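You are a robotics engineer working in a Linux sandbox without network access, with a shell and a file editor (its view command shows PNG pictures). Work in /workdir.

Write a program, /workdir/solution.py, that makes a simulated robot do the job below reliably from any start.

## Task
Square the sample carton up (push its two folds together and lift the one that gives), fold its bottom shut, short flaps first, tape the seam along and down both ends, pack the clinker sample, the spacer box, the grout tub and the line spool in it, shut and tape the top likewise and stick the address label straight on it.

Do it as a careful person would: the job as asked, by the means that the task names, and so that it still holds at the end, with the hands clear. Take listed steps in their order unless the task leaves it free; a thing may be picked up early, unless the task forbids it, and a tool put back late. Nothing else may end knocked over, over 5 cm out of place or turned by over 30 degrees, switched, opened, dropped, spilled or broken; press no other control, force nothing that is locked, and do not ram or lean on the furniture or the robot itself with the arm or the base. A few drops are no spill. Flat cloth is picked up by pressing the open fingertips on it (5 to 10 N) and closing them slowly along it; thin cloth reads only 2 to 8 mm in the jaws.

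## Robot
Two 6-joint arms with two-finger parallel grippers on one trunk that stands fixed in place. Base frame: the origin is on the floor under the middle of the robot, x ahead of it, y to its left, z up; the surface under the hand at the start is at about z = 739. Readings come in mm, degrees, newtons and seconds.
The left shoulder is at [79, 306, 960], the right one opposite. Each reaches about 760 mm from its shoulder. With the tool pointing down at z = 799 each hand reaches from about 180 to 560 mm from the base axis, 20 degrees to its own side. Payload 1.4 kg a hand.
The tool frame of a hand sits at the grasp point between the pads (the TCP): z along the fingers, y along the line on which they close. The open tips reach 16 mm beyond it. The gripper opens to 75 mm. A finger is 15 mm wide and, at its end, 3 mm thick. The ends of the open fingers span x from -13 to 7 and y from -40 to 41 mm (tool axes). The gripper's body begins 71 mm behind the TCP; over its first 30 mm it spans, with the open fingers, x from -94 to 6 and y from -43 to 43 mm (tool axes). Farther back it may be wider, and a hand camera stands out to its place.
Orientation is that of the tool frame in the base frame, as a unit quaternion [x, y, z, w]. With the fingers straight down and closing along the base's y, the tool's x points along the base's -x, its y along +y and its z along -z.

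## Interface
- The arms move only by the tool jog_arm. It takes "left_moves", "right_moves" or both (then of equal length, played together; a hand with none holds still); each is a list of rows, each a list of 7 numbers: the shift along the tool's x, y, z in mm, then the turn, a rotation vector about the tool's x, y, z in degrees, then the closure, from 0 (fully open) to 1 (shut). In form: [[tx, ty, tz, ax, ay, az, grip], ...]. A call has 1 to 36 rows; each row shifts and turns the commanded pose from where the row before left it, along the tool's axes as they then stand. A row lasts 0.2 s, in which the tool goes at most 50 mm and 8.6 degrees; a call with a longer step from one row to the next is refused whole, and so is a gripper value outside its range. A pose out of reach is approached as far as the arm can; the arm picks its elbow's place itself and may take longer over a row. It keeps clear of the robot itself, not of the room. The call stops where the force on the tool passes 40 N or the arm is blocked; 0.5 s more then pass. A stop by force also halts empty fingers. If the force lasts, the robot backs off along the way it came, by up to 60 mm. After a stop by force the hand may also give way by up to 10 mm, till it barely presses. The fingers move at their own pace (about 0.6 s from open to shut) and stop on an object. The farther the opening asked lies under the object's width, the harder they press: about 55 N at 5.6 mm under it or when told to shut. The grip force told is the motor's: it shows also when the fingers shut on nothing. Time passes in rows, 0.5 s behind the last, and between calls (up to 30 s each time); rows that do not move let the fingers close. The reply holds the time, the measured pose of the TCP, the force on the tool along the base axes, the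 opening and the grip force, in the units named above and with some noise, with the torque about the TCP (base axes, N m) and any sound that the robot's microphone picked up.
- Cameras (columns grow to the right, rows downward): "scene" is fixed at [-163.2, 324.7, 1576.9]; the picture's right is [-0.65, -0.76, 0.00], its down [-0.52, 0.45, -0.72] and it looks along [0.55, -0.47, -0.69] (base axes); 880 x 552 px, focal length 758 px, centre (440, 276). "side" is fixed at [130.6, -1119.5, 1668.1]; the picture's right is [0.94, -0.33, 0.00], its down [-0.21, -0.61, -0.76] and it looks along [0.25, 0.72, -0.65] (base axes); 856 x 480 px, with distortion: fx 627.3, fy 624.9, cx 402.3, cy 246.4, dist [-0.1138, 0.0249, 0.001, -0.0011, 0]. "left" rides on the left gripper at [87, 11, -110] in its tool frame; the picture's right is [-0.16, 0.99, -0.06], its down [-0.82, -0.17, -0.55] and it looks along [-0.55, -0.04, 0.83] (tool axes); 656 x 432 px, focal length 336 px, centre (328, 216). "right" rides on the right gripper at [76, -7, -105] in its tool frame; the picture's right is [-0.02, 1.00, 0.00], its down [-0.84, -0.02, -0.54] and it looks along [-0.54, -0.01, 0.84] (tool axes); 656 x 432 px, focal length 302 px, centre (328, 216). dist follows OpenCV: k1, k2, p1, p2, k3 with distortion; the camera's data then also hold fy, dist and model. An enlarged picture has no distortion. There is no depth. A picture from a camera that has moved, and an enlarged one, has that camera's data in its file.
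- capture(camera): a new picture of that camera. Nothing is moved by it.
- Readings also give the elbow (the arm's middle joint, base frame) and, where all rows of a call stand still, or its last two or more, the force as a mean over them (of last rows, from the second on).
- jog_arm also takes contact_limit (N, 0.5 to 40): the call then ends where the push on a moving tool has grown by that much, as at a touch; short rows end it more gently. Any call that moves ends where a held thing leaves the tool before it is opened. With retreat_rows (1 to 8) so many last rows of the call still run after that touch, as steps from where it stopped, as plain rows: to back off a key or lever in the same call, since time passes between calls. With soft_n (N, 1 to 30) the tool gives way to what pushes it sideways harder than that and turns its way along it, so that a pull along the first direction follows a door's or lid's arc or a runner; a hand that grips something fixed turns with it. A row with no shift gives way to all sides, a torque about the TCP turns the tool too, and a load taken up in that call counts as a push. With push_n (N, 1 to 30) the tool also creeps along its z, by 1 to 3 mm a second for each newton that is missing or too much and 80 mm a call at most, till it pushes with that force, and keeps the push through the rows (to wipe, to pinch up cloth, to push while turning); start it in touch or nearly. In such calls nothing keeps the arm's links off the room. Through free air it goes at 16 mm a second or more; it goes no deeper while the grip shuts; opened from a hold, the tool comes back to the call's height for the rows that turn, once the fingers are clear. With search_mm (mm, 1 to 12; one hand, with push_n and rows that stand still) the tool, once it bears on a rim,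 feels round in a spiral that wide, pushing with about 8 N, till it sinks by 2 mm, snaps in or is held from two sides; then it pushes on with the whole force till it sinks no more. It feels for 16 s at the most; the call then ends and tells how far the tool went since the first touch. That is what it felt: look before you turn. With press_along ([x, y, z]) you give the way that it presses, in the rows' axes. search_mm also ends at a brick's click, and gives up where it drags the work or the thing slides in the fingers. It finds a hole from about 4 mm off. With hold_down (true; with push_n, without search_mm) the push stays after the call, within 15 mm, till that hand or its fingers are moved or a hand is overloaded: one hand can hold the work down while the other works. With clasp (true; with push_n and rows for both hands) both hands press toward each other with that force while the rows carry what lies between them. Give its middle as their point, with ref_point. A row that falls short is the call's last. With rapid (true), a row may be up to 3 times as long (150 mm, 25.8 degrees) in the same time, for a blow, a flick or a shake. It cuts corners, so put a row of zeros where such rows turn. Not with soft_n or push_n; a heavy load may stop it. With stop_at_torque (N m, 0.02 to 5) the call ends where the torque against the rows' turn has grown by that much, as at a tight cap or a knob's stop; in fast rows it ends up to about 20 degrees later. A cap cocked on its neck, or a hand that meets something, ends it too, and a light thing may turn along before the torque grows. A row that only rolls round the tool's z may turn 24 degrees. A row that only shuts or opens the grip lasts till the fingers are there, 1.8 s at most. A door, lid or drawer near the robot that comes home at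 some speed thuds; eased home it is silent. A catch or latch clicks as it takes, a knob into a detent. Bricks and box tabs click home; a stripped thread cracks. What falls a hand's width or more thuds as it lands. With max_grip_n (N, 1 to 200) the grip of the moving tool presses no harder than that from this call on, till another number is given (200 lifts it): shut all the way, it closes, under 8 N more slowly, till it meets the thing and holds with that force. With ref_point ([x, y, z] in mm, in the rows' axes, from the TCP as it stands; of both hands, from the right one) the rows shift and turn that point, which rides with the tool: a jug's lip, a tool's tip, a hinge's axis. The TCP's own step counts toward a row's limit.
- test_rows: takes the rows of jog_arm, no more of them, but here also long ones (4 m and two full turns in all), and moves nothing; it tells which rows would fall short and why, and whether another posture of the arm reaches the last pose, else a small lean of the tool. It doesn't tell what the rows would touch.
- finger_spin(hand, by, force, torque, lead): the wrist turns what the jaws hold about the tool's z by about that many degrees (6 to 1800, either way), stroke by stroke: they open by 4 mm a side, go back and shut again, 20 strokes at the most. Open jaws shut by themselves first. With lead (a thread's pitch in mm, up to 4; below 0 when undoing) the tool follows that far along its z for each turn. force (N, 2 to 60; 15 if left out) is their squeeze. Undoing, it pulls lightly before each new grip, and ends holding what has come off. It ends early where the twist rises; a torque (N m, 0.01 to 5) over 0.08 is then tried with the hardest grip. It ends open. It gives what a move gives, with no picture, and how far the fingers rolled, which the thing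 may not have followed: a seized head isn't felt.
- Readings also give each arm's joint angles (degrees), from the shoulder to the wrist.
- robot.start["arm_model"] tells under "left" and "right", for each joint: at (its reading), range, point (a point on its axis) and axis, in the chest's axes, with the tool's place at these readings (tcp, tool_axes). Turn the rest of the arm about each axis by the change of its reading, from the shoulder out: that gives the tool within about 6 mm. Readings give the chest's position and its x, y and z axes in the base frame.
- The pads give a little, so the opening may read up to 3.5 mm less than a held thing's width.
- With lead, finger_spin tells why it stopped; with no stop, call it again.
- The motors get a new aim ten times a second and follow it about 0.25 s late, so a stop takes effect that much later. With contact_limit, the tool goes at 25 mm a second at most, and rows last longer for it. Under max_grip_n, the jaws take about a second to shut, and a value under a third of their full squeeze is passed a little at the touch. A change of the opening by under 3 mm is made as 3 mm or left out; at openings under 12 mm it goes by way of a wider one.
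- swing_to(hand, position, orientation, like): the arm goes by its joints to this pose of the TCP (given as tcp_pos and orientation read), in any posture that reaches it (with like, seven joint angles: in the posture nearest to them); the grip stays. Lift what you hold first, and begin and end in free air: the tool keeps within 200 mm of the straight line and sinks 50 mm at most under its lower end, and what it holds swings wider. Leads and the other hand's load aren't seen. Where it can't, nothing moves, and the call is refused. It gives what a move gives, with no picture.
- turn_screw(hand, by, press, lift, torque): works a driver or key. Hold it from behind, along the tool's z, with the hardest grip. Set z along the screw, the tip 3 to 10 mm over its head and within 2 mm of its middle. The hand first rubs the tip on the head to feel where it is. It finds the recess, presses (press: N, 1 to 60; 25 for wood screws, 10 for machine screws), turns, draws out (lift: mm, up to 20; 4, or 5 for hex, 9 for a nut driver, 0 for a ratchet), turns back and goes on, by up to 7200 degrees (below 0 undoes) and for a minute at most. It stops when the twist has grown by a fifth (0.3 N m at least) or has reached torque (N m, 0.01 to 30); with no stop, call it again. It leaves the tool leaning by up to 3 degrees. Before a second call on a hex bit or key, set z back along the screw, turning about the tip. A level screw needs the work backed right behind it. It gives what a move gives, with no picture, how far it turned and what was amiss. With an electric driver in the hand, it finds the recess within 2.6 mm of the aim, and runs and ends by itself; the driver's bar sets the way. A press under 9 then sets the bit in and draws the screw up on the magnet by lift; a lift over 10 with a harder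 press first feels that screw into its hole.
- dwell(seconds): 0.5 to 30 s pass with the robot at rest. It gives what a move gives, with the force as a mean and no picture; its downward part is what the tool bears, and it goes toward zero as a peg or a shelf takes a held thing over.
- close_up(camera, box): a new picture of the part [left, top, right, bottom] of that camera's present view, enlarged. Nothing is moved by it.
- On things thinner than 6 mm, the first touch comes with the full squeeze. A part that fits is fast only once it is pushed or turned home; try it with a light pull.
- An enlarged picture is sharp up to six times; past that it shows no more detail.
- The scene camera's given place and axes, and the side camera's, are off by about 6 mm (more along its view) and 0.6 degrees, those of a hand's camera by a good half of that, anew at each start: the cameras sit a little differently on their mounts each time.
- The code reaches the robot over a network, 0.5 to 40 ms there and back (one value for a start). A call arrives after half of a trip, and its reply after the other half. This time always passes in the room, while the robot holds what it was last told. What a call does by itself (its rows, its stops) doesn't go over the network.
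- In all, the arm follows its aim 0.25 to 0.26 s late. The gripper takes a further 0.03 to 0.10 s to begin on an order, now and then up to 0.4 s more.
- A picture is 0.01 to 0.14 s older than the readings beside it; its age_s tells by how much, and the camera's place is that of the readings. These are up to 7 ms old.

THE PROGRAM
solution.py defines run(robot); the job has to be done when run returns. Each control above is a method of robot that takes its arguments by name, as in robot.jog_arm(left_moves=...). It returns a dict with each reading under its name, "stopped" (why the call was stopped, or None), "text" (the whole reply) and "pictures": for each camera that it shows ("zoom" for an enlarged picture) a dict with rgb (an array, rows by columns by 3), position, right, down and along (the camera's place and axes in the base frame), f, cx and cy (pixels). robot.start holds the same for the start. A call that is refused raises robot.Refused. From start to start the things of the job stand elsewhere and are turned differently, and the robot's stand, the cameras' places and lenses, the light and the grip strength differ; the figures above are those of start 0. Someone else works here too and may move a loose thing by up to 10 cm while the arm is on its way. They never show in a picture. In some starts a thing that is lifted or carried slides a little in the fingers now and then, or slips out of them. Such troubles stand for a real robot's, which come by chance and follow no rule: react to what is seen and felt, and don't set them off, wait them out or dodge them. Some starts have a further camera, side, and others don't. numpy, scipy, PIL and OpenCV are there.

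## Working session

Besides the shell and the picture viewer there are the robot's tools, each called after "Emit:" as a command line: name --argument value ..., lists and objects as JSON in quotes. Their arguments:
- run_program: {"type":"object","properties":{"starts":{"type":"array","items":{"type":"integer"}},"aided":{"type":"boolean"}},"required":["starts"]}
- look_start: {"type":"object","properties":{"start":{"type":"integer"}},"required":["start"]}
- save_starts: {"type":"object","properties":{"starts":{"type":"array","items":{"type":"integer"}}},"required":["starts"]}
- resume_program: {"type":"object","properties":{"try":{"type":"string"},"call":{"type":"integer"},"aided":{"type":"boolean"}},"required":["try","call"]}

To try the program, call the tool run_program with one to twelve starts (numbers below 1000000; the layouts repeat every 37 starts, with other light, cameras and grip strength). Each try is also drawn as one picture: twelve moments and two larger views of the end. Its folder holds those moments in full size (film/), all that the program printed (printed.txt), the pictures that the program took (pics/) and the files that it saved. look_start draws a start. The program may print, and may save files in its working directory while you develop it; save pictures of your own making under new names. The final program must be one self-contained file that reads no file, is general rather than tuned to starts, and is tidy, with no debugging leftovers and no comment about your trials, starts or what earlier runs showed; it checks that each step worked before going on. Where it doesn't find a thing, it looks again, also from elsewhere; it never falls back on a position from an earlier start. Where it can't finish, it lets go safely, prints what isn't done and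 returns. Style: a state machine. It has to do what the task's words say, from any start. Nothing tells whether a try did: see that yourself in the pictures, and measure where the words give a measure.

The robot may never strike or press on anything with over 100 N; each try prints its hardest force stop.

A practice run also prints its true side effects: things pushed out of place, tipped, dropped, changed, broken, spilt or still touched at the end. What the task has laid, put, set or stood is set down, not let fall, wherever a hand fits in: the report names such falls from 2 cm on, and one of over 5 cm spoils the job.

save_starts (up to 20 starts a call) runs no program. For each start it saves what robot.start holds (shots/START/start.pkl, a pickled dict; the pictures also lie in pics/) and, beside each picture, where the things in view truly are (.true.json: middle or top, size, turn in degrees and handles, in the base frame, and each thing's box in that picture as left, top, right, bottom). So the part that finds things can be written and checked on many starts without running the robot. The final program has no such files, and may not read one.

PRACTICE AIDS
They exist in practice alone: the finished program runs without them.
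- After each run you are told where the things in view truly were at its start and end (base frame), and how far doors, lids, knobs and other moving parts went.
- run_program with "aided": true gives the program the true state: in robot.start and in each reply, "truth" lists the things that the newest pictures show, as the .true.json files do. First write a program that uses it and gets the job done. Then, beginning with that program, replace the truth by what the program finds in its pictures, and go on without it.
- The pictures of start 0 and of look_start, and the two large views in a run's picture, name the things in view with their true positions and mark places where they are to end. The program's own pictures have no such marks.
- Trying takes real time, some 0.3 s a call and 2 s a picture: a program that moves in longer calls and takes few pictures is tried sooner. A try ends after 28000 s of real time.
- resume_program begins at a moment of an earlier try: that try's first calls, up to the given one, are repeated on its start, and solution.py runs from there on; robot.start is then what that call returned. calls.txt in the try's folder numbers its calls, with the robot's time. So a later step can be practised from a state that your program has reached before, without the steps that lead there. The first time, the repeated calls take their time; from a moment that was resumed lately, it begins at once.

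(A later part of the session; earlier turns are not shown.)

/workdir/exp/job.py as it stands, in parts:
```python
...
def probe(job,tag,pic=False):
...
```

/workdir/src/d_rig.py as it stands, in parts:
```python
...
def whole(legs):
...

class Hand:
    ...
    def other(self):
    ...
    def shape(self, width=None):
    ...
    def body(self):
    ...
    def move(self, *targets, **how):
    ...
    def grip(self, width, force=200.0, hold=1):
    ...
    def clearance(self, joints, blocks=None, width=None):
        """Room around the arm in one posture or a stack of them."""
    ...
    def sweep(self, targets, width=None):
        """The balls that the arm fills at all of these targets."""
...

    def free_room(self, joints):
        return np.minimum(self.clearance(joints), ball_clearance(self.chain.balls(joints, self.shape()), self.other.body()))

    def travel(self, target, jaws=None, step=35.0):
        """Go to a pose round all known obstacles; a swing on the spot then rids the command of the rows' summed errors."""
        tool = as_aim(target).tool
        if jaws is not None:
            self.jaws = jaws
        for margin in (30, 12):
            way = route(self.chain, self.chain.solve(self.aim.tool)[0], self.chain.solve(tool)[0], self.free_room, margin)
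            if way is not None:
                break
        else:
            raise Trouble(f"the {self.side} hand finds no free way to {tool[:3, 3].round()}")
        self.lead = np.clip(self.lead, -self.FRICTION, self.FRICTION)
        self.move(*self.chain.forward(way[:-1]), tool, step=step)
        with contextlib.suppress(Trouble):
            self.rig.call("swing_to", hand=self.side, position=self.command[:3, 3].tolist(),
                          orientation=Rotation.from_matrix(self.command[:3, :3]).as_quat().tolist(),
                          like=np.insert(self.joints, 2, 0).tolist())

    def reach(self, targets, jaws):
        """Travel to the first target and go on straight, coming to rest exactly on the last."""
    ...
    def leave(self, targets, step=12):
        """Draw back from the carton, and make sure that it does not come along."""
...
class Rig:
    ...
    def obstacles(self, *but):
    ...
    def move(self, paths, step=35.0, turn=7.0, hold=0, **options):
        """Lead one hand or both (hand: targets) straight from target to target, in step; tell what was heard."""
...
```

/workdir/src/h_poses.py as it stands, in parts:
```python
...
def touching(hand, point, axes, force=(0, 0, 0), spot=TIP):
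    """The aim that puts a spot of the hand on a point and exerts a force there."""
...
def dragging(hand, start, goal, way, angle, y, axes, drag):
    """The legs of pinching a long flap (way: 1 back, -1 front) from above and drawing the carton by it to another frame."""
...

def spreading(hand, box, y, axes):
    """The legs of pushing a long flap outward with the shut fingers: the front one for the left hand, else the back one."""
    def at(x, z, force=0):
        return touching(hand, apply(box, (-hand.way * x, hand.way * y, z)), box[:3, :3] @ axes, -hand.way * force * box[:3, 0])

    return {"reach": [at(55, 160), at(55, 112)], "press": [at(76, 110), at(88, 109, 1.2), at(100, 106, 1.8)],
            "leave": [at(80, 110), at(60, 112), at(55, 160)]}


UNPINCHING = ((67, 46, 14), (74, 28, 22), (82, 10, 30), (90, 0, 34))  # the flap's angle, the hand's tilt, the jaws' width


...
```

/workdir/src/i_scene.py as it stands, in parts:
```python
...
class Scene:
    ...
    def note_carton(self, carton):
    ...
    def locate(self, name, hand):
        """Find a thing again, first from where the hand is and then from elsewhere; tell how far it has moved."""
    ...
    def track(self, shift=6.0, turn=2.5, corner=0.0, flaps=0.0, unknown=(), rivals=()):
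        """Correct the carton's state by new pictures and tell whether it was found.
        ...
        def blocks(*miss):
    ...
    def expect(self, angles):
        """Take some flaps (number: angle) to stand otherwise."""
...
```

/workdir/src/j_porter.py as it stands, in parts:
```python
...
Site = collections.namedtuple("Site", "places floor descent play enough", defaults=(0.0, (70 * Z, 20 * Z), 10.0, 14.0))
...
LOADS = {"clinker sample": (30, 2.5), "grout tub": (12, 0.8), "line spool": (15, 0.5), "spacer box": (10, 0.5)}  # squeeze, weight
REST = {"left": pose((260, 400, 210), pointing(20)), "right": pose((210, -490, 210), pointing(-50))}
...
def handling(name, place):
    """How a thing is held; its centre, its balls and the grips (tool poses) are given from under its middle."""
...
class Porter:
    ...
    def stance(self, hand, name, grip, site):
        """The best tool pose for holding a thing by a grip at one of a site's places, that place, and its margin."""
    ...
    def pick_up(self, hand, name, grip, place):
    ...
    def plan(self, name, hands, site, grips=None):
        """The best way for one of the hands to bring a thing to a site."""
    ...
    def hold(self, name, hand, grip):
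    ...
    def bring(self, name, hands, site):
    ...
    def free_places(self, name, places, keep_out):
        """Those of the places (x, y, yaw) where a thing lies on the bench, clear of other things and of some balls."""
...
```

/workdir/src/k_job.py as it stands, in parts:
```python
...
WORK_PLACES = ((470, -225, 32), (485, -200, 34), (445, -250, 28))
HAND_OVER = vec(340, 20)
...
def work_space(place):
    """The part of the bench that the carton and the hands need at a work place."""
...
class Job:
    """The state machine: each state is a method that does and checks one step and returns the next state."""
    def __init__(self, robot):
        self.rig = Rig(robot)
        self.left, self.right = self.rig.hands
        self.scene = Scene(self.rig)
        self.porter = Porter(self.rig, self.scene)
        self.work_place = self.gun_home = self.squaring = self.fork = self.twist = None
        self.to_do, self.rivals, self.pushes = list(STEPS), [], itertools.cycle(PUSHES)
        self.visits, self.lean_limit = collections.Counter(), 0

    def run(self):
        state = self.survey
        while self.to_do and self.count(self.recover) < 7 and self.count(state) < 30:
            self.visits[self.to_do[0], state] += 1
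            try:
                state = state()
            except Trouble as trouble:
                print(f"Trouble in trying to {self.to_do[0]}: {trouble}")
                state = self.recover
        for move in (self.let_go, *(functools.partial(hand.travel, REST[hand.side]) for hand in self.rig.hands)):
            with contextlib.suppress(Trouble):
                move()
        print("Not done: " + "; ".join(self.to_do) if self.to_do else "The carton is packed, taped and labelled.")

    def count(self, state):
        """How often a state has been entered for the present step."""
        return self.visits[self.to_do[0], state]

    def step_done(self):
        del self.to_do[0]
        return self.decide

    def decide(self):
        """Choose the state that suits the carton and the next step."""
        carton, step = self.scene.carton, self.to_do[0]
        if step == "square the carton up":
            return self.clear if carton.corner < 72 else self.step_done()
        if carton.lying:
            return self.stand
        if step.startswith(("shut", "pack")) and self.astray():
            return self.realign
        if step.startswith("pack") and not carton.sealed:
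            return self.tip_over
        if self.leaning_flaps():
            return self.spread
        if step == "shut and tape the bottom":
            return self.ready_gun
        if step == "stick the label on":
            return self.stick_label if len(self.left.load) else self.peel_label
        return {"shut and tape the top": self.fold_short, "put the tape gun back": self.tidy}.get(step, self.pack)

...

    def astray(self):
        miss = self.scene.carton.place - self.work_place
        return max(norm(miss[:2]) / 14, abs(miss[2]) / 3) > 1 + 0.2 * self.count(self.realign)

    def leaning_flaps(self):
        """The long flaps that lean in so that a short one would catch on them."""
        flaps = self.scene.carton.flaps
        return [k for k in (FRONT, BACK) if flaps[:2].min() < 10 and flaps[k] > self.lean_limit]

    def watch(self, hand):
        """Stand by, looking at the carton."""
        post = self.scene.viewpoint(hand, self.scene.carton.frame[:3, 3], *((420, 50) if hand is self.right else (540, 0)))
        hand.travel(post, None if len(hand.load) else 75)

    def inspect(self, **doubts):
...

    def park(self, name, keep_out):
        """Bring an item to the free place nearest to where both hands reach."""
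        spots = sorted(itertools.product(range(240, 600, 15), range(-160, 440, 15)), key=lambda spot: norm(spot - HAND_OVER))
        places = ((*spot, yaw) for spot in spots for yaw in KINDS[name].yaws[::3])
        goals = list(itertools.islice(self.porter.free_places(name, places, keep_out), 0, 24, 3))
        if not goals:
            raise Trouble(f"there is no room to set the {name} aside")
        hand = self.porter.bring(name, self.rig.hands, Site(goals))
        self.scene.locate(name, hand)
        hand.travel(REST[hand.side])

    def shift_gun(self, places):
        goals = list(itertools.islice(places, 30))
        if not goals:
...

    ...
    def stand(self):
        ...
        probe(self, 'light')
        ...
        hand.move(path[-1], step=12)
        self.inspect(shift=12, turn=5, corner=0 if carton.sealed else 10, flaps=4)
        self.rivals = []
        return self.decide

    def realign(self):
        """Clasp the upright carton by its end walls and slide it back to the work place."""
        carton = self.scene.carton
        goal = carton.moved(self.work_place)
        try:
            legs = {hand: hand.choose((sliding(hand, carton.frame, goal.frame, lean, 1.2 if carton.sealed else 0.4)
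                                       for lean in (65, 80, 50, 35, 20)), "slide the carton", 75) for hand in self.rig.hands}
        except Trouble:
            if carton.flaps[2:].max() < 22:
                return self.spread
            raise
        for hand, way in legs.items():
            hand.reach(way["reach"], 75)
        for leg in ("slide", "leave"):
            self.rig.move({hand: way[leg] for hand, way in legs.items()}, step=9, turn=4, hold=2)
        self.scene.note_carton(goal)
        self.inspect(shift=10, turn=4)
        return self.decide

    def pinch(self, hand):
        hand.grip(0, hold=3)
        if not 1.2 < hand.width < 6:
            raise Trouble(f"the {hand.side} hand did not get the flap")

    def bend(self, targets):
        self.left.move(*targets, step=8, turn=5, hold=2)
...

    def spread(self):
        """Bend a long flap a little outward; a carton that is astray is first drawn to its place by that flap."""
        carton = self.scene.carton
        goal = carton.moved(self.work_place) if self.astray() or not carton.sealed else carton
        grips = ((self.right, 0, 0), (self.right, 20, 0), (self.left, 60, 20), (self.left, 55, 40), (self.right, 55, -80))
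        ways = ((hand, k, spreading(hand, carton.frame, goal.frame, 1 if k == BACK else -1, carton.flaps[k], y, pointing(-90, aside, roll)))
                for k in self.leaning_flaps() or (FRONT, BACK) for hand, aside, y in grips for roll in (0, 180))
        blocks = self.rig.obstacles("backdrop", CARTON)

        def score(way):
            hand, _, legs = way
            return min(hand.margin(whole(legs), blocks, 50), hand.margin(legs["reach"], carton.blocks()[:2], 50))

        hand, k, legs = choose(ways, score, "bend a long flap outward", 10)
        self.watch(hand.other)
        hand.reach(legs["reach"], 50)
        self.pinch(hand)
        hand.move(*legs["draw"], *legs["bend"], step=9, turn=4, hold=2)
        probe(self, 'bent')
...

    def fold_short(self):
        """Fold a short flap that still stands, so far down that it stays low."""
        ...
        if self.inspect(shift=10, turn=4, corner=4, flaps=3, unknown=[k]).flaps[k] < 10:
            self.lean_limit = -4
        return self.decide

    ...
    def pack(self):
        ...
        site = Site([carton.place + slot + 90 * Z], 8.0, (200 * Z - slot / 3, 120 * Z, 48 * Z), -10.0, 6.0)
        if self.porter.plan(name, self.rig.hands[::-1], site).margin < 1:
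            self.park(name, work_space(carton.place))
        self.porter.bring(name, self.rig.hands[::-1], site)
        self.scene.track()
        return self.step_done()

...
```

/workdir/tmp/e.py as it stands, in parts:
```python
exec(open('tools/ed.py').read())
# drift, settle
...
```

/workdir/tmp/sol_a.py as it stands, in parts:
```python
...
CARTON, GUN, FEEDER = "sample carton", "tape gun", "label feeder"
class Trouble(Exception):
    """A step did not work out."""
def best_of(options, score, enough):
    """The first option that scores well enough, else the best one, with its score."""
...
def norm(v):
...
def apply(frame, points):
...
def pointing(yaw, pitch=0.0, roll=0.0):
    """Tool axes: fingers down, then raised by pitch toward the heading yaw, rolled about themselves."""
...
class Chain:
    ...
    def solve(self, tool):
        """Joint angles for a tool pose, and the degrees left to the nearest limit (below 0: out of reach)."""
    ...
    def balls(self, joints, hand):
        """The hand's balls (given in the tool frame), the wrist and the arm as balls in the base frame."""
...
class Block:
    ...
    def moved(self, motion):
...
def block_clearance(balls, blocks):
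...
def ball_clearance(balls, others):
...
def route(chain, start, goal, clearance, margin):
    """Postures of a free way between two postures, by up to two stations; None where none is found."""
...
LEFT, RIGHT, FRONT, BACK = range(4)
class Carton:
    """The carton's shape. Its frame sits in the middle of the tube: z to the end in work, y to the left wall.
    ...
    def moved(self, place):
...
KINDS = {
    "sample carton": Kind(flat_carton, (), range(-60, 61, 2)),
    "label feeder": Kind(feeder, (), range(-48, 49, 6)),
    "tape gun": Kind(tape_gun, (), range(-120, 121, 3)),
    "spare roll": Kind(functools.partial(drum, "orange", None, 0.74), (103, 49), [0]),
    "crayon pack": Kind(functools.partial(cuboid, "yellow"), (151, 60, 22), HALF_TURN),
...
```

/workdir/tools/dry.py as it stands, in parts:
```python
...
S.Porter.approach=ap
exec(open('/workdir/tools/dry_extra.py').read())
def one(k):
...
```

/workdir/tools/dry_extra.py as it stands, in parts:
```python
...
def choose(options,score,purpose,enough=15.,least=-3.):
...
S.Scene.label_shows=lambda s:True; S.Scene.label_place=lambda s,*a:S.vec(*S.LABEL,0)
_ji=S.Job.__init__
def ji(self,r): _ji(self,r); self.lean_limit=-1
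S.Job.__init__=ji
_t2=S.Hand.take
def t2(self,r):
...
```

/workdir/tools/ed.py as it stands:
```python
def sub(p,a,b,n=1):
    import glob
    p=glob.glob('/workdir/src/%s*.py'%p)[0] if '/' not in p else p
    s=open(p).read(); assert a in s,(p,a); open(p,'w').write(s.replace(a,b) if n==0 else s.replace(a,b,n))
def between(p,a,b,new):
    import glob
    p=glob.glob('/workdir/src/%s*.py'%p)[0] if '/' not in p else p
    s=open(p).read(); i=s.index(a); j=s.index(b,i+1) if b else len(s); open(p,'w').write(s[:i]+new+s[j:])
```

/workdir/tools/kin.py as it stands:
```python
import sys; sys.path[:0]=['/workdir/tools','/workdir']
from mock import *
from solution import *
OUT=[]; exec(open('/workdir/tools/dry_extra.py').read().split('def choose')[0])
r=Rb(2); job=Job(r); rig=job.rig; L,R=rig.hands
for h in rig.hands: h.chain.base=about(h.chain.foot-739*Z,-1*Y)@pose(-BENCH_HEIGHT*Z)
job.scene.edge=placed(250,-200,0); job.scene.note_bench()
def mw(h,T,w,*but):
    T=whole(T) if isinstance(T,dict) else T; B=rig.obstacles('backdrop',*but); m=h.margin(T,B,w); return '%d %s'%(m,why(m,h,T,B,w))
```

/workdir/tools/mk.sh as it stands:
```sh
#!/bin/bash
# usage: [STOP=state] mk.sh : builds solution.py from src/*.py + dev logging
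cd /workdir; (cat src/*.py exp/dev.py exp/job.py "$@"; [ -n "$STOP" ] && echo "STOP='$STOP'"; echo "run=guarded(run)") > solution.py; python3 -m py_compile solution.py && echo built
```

```bash
cd /workdir && cat > tools/sp.py <<'EOF'
exec(open('/workdir/tools/kin.py').read())
P=builtins.print
c=Carton(*WORK_PLACES[0],False,True)
for p in (45,50,55,60,65,70): P(p,[int(block_clearance(L.sweep(whole(spreading(L,c.frame,y,pointing(-120,p))),0),c.blocks()[:2])) for y in (0,10,20,30,40,50)])
for W in WORK_PLACES:
 for sealed in (False,True):
  c=Carton(*W,False,sealed)
  P(W,sealed,'L',[mw(L,spreading(L,c.frame,y,pointing(-120,p)),0) for y,p in ((40,50),(30,55),(20,60),(10,64))])
  for yaw,p,roll,y in ((0,30,0,50),(0,25,0,50),(0,20,0,50),(20,25,20,50),(20,25,-20,50)):
    r=spreading(R,c.frame,y,pointing(yaw,p,roll)); l=spreading(L,c.frame,20,pointing(-120,60))
    P('    ',yaw,p,roll,mw(R,r,0),int(ball_clearance(R.sweep(whole(r),0),L.sweep(whole(l),0))),int(block_clearance(R.sweep(whole(r),0),c.blocks()[:3])))
EOF
python3 tools/sp.py
```

```text
45 [14, 15, 20, 30, 26, 20]
50 [1, 11, 21, 27, 20, 16]
55 [1, 8, 17, 21, 14, 10]
60 [-1, 5, 14, 15, 8, 4]
65 [-4, 3, 11, 10, 2, 0]
70 [-6, 2, 3, 3, -2, -6]
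(470, -225, 32) False L ['-128 l#0/8:far', '-117 l#0/8:far', '14 l#0/8:far', '38 l#0/8:far']
     0 30 0 48 r#0/8:j3 36 31
     0 25 0 -103 r#4/8:far 2 44
     0 20 0 -129 r#4/8:far -1 49
     20 25 20 -130 r#4/8:far 9 36
     20 25 -20 -113 r#4/8:far 3 42
(470, -225, 32) True L ['54 l#0/8:far', '76 l#0/8:far', '94 l#0/8:far', '102 l#0/8:far']
     0 30 0 110 r#0/8:j3 36 31
     0 25 0 83 r#0/8:j3 39 44
     0 20 0 42 r#4/8:far 43 47
     20 25 20 38 r#4/8:far 53 40
     20 25 -20 66 r#0/8:j3 37 42
(485, -200, 34) False L ['-120 l#0/8:far', '-100 l#0/8:far', '43 l#0/8:far', '61 l#0/8:far']
     0 30 0 2 r#4/8:far 36 31
     0 25 0 -125 r#4/8:far 17 38
     0 20 0 -144 r#4/8:far 14 35
     20 25 20 -145 r#4/8:far 23 23
     20 25 -20 -128 r#4/8:far 18 39
(485, -200, 34) True L ['74 l#0/8:far', '93 l#0/8:far', '109 l#0/8:far', '116 l#0/8:far']
     0 30 0 95 r#4/8:far 36 31
     0 25 0 50 r#4/8:far 39 44
     0 20 0 -116 r#4/8:far 18 48
     20 25 20 -117 r#4/8:far 26 41
     20 25 -20 44 r#4/8:far 37 42
(445, -250, 28) False L ['-134 l#0/8:far', '-122 l#0/8:far', '-112 l#0/8:far', '18 l#0/8:far']
     0 30 0 64 r#0/8:j3 36 31
     0 25 0 35 r#0/8:j3 39 44
     0 20 0 -100 r#0/8:j3 8 47
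     20 25 20 -102 r#0/8:j3 16 40
     20 25 -20 18 r#0/8:j3 37 42
(445, -250, 28) True L ['38 l#0/8:far', '63 l#0/8:far', '83 l#0/8:far', '91 l#0/8:far']
     0 30 0 120 r#0/8:j3 36 31
     0 25 0 96 r#0/8:j3 40 44
     0 20 0 71 r#0/8:j3 43 47
     20 25 20 68 r#0/8:j3 53 40
     20 25 -20 80 r#0/8:j3 37 42
```

```bash
cd /workdir && python3 - <<'EOF'
exec(open('tools/ed.py').read())
between('h_p','def spreading(','UNPINCHING =','''def spreading(hand, box, y, axes):
    """The legs of pushing a long flap outward with the shut fingers: the front one for the left hand, else the back one."""
    def at(x, z, force=0, aside=0):
        point = apply(box, (-hand.way * x, hand.way * (y + aside), z))
        return touching(hand, point, box[:3, :3] @ axes, -hand.way * force * box[:3, 0])

    return {"reach": [at(55, 152, 0, 15), at(58, 112)], "press": [at(76, 110), at(88, 109, 1.2), at(100, 106, 1.8)],
            "leave": [at(80, 110), at(62, 112), at(55, 152, 0, 15)]}


''')
between('k_j','    def realign(','    def pinch(','''    def realign(self):
        """Draw the upright carton back to the work place by one of its long flaps."""
        carton = self.scene.carton
        goal, blocks = carton.moved(self.work_place), self.rig.obstacles("backdrop", CARTON)
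        drag = 0.5 * sum(weight for name, (_, weight) in LOADS.items() if f"pack the {name}" not in self.to_do)
        grips = ((self.right, 0, 0), (self.right, 20, 0), (self.left, 60, 20), (self.left, 55, 40), (self.right, 55, -80))
        ways = ((hand, dragging(hand, carton.frame, goal.frame, way, carton.flaps[k], y, pointing(-90, aside, roll), drag))
                for hand, aside, y in grips for way, k in ((-1, FRONT), (1, BACK)) if carton.flaps[k] < 45 for roll in (0, 180))

        def score(way):
            hand, legs = way
            return min(hand.margin(whole(legs), blocks, 50), hand.margin(legs["reach"], carton.blocks()[:2], 50))

        hand, legs = choose(ways, score, "draw the carton to its place", 10)
        self.watch(hand.other)
        hand.reach(legs["reach"], 50)
        self.pinch(hand)
        hand.move(*legs["draw"], step=9, turn=4, hold=2)
        hand.grip(40, hold=2)
        hand.leave(legs["leave"])
        self.scene.note_carton(goal)
        self.inspect(shift=10, turn=4, corner=0 if carton.sealed else 4, flaps=4)
        return self.decide

''')
between('k_j','    def spread(','    def fold_short(','''    def spread(self):
        """Push the long flaps apart, so that they stay clear of the short ones and of what is packed."""
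        left, right = self.rig.hands
        box = self.scene.carton.frame
        back = right.choose((spreading(right, box, 62, pointing(0, pitch)) for pitch in (25, 30, 35, 40)), "spread the flaps")
        front = left.choose((spreading(left, box, y, pointing(-120, pitch)) for y, pitch in ((40, 50), (30, 55), (22, 60), (18, 65))),
                            "spread the flaps", 0, back["reach"])
        right.reach(back["reach"], 0)
        left.reach(front["reach"], 0)
        self.rig.move({left: front["press"], right: back["press"]}, step=6, hold=10)
        probe(self, 'apart')
        self.rig.move({left: front["leave"], right: back["leave"]}, step=9)
        self.scene.expect({FRONT: -8, BACK: -8})
        self.inspect(shift=8, turn=3, corner=0 if self.scene.carton.sealed else 4, flaps=4)
        self.flaps_apart = True
        return self.decide

''')
sub('k_j',"""        self.visits, self.lean_limit = collections.Counter(), 0
""","""        self.history, self.flaps_apart = [], False
""")
sub('k_j',"self.visits[self.to_do[0], state] += 1","self.history.append((self.to_do[0], state))")
between('k_j','    def count(','    def step_done','''    def count(self, state, recent=0):
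        """How often a state has been entered for the present step, at all or among some recent states."""
        return self.history[-recent:].count((self.to_do[0], state))

''')
sub('k_j',"""        if self.leaning_flaps():
            return self.spread""","""        if carton.flaps[:2].min() < 10 and not self.flaps_apart:
            return self.spread""")
between('k_j','    def astray(','    def watch(','''    def astray(self):
        """Whether the carton is too far off the work place, and has a flap to draw it by."""
        carton = self.scene.carton
        miss = carton.place - self.work_place
        return carton.flaps[2:].min() < 45 and max(norm(miss[:2]) / 10, abs(miss[2]) / 2.5) > 1 + 0.3 * self.count(self.realign, 8)

''')
sub('k_j',"            self.lean_limit = -4\n","            self.flaps_apart = False\n")
sub('k_j',"""        self.inspect(shift=12, turn=5, corner=0 if carton.sealed else 10, flaps=4)
        self.rivals = []
""","""        self.flaps_apart = False
        self.inspect(shift=12, turn=5, corner=0 if carton.sealed else 10, flaps=4)
        self.rivals = []
""")
# park with look-ahead
between('k_j','    def park(','    def shift_gun(','''    def park(self, name, keep_out, suits=None):
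        """Bring an item to the free place nearest to where both hands reach, of those that suit."""
        spots = sorted(itertools.product(range(240, 600, 15), range(-160, 440, 15)), key=lambda spot: norm(spot - HAND_OVER))
        places = ((*spot, yaw) for spot in spots for yaw in KINDS[name].yaws[::3])
        goals = list(itertools.islice(filter(suits, self.porter.free_places(name, places, keep_out)), 0, 24, 3))
        if not goals:
            raise Trouble(f"there is no room to set the {name} aside")
        hand = self.porter.bring(name, self.rig.hands, Site(goals))
        self.scene.locate(name, hand)
        hand.travel(REST[hand.side])

''')
between('k_j','        if self.porter.plan(name, self.rig.hands[::-1], site).margin < 1:','        self.scene.track()\n        return self.step_done()','''        hands = self.rig.hands[::-1]
        (hand, grip), room = best_of(itertools.product(hands, handling(name, self.scene.places[name]).grips),
                                     lambda hold: self.porter.stance(hold[0], name, hold[1], site)[2], site.enough)
        if self.porter.plan(name, hands, site).margin < min(room, 3) - 2:
            self.park(name, work_space(carton.place), lambda place: self.porter.pick_up(hand, name, grip, place)[2] > 8)
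        self.porter.bring(name, hands, site)
''')
# travel
sub('d_r',"""    def free_room(self, joints):
        return np.minimum(self.clearance(joints), ball_clearance(self.chain.balls(joints, self.shape()), self.other.body()))
""","""    def free_room(self, berth, joints):
        """Room around the arm, with a wider berth given to the other one."""
        return np.minimum(self.clearance(joints), ball_clearance(self.chain.balls(joints, self.shape()), self.other.body()) - berth)
""")
sub('d_r',"""        for margin in (30, 12):
            way = route(self.chain, self.chain.solve(self.aim.tool)[0], self.chain.solve(tool)[0], self.free_room, margin)
""","""        ends = [self.chain.solve(end)[0] for end in (self.aim.tool, tool)]
        for margin, berth in ((30, 25), (12, 30), (12, 0)):
            way = route(self.chain, *ends, functools.partial(self.free_room, berth), margin)
""")
sub('tools/dry_extra.py',"""_ji=S.Job.__init__
def ji(self,r): _ji(self,r); self.lean_limit=-1
S.Job.__init__=ji
""","")
EOF
tools/mk.sh && timeout 550 python3 -u tools/dry.py 0 2 7 8
```

```text
built  File "<stdin>", line 105
    ""","""    def free_room(self, berth, joints):
        ^^^^^^^^^^^^^^^^^^^^^^^^^^^^^^^^^^^^^^^^^^
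SyntaxError: invalid syntax. Perhaps you forgot a comma?
multiprocessing.pool.RemoteTraceback: 
"""
Traceback (most recent call last):
  File "/workdir/tools/dry.py", line 47, in one
    try: S.run(r)
         ~~~~~^^^
  File "/workdir/solution.py", line 2410, in run
    try: f(robot)
         ~^^^^^^^
  File "/workdir/solution.py", line 2522, in run
    try: JOB.run()
         ~~~~~~~^^
  File "/workdir/solution.py", line 1814, in run
    state = state()
  File "/workdir/solution.py", line 2477, in <lambda>
    old=getattr(cls,name); new=functools.wraps(old)(lambda *a,**k:f(old,*a,**k)); setattr(cls,name,new)
                                                                  ~^^^^^^^^^^^^
  File "/workdir/solution.py", line 2505, in _
    try: out=old(self)
             ~~~^^^^^^
  File "/workdir/solution.py", line 2145, in spread
    hand, k, legs = choose(ways, score, "bend a long flap outward", 10)
                    ~~~~~~^^^^^^^^^^^^^^^^^^^^^^^^^^^^^^^^^^^^^^^^^^^^^
  File "<string>", line 16, in choose
  File "/workdir/solution.py", line 25, in best_of
    for option in options:
                  ^^^^^^^
  File "/workdir/solution.py", line 2137, in <genexpr>
    ways = ((hand, k, spreading(hand, carton.frame, goal.frame, 1 if k == BACK else -1, carton.flaps[k], y, pointing(-90, aside, roll)))
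                      ~~~~~~~~~^^^^^^^^^^^^^^^^^^^^^^^^^^^^^^^^^^^^^^^^^^^^^^^^^^^^^^^^^^^^^^^^^^^^^^^^^^^^^^^^^^^^^^^^^^^^^^^^^^^^^^^^
TypeError: spreading() takes 4 positional arguments but 7 were given
"""

The above exception was the direct cause of the following exception:

Traceback (most recent call last):
  File "/workdir/tools/dry.py", line 52, in <module>
    for o in (Pool(2).imap(one,ks) if len(ks)>1 else map(one,ks)): print(o)
              ^^^^^^^^^^^^^^^^^^^^^^^^^^^^^^^^^^^^^^^^^^^^^^^^^^
TypeError: spreading() takes 4 positional arguments but 7 were given
```

```bash
cd /tmp/bash_jobs.$UID 2>/dev/null && ls -t | head -3 | while read d; do ls $d; done; grep -rl "flaps_apart" /tmp 2>/dev/null | head
```

```text
pid
stderr
stdout
waiter
```

```bash
cd /workdir && cat > tmp/e1.py <<'EOF'
exec(open('tools/ed.py').read())
between('h_p','def spreading(','UNPINCHING =','''def spreading(hand, box, y, axes):
    """The legs of pushing a long flap outward with the shut fingers: the front one for the left hand, else the back one."""
    def at(x, z, force=0, aside=0):
        point = apply(box, (-hand.way * x, hand.way * (y + aside), z))
        return touching(hand, point, box[:3, :3] @ axes, -hand.way * force * box[:3, 0])

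    return {"reach": [at(55, 152, 0, 15), at(58, 112)], "press": [at(76, 110), at(88, 109, 1.2), at(100, 106, 1.8)],
            "leave": [at(80, 110), at(62, 112), at(55, 152, 0, 15)]}


''')
between('k_j','    def realign(','    def pinch(','''    def realign(self):
        """Draw the upright carton back to the work place by one of its long flaps."""
        carton = self.scene.carton
        goal, blocks = carton.moved(self.work_place), self.rig.obstacles("backdrop", CARTON)
        drag = 0.5 * sum(weight for name, (_, weight) in LOADS.items() if f"pack the {name}" not in self.to_do)
        grips = ((self.right, 0, 0), (self.right, 20, 0), (self.left, 60, 20), (self.left, 55, 40), (self.right, 55, -80))
        ways = ((hand, dragging(hand, carton.frame, goal.frame, way, carton.flaps[k], y, pointing(-90, aside, roll), drag))
                for hand, aside, y in grips for way, k in ((-1, FRONT), (1, BACK)) if carton.flaps[k] < 45 for roll in (0, 180))

        def score(way):
            hand, legs = way
            return min(hand.margin(whole(legs), blocks, 50), hand.margin(legs["reach"], carton.blocks()[:2], 50))

        hand, legs = choose(ways, score, "draw the carton to its place", 10)
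        self.watch(hand.other)
        hand.reach(legs["reach"], 50)
        self.pinch(hand)
        hand.move(*legs["draw"], step=9, turn=4, hold=2)
        hand.grip(40, hold=2)
        hand.leave(legs["leave"])
        self.scene.note_carton(goal)
        self.inspect(shift=10, turn=4, corner=0 if carton.sealed else 4, flaps=4)
        return self.decide

''')
between('k_j','    def spread(','    def fold_short(','''    def spread(self):
        """Push the long flaps apart, so that they stay clear of the short ones and of what is packed."""
        left, right = self.rig.hands
        box = self.scene.carton.frame
        back = right.choose((spreading(right, box, 62, pointing(0, pitch)) for pitch in (25, 30, 35, 40)), "spread the flaps")
        front = left.choose((spreading(left, box, y, pointing(-120, pitch)) for y, pitch in ((40, 50), (30, 55), (22, 60), (18, 65))),
                            "spread the flaps", 0, back["reach"])
        right.reach(back["reach"], 0)
        left.reach(front["reach"], 0)
        self.rig.move({left: front["press"], right: back["press"]}, step=6, hold=10)
        probe(self, 'apart')
        self.rig.move({left: front["leave"], right: back["leave"]}, step=9)
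        self.scene.expect({FRONT: -8, BACK: -8})
        self.inspect(shift=8, turn=3, corner=0 if self.scene.carton.sealed else 4, flaps=4)
        self.flaps_apart = True
        return self.decide

''')
sub('k_j','self.visits, self.lean_limit = collections.Counter(), 0','self.history, self.flaps_apart = [], False')
sub('k_j',"self.visits[self.to_do[0], state] += 1","self.history.append((self.to_do[0], state))")
between('k_j','    def count(','    def step_done','''    def count(self, state, recent=0):
        """How often a state has been entered for the present step, at all or among some recent states."""
        return self.history[-recent:].count((self.to_do[0], state))

''')
sub('k_j',"if self.leaning_flaps():","if carton.flaps[:2].min() < 10 and not self.flaps_apart:")
between('k_j','    def astray(','    def watch(','''    def astray(self):
        """Whether the carton is too far off the work place, and has a flap to draw it by."""
        carton = self.scene.carton
        miss = carton.place - self.work_place
        return carton.flaps[2:].min() < 45 and max(norm(miss[:2]) / 10, abs(miss[2]) / 2.5) > 1 + 0.3 * self.count(self.realign, 8)

''')
sub('k_j',"self.lean_limit = -4","self.flaps_apart = False")
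sub('k_j',"        self.inspect(shift=12, turn=5, corner=0 if","        self.flaps_apart = False\n        self.inspect(shift=12, turn=5, corner=0 if")
sub('k_j','''keep_out):
        """Bring an item to the free place nearest to where both hands reach.''','''keep_out, suits=None):
        """Bring an item to the free place nearest to where both hands reach, of those that suit.''')
sub('k_j','islice(self.porter.free_places(name, places, keep_out), 0','islice(filter(suits, self.porter.free_places(name, places, keep_out)), 0')
between('k_j','        if self.porter.plan(name, self.rig.hands[::-1], site).margin < 1:','        self.scene.track()\n        return self.step_done()','''        hands = self.rig.hands[::-1]
        (hand, grip), room = best_of(itertools.product(hands, handling(name, self.scene.places[name]).grips),
                                     lambda hold: self.porter.stance(hold[0], name, hold[1], site)[2], site.enough)
        if self.porter.plan(name, hands, site).margin < min(room, 3) - 2:
            self.park(name, work_space(carton.place), lambda place: self.porter.pick_up(hand, name, grip, place)[2] > 8)
        self.porter.bring(name, hands, site)
''')
between('d_r','    def free_room(','    def travel(','''    def free_room(self, berth, joints):
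        """Room around the arm, with a wider berth given to the other one."""
        return np.minimum(self.clearance(joints), ball_clearance(self.chain.balls(joints, self.shape()), self.other.body()) - berth)

''')
between('d_r','        for margin in (30, 12):','            if way is not None','''        ends = [self.chain.solve(end)[0] for end in (self.aim.tool, tool)]
        for margin, berth in ((30, 25), (12, 30), (12, 0)):
            way = route(self.chain, *ends, functools.partial(self.free_room, berth), margin)
''')
between('tools/dry_extra.py','_ji=S.Job','_t2=S.Hand','')
EOF
python3 tmp/e1.py && tools/mk.sh && timeout 550 python3 -u tools/dry.py 0 2 7 8 2>&1 | tail -8
```

```text
built
0 n456 36s W2 (54 26 -23) sq 0/35/-24 0/16/-24 R:gun R:tub R:spo [7] R:sam [3] R:box R:gun
2 n490 38s W0 (-19 7 -16) L:spo sq 0/35/0 0/16/-36 R:gun R:tub R:spo [4] R:sam L:box [1] R:box R:gun
7 n511 39s W2 sq 0/35/0 0/16/-12 L:sam R:gun R:gun R:tub L:spo [6] R:spo [1] R:sam [0] R:box R:gun R:gun
8 n478 41s W0 sq 0/35/-48 0/16/-12 L:tub R:gun R:tub [2] R:spo L:sam [4] R:sam [1] R:box R:gun
```

```bash
cd /workdir && python3 - <<'EOF'
exec(open('tools/ed.py').read())
sub('d_r','self.other.body()) - berth)','self.other.body()) / berth)')
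sub('d_r','((30, 25), (12, 30), (12, 0))','((30, 1.8), (12, 3.5), (12, 1))')
sub('d_r','with a wider berth given to the other one','with so many times the berth given to the other one')
EOF
tools/mk.sh
```

```text
built
```

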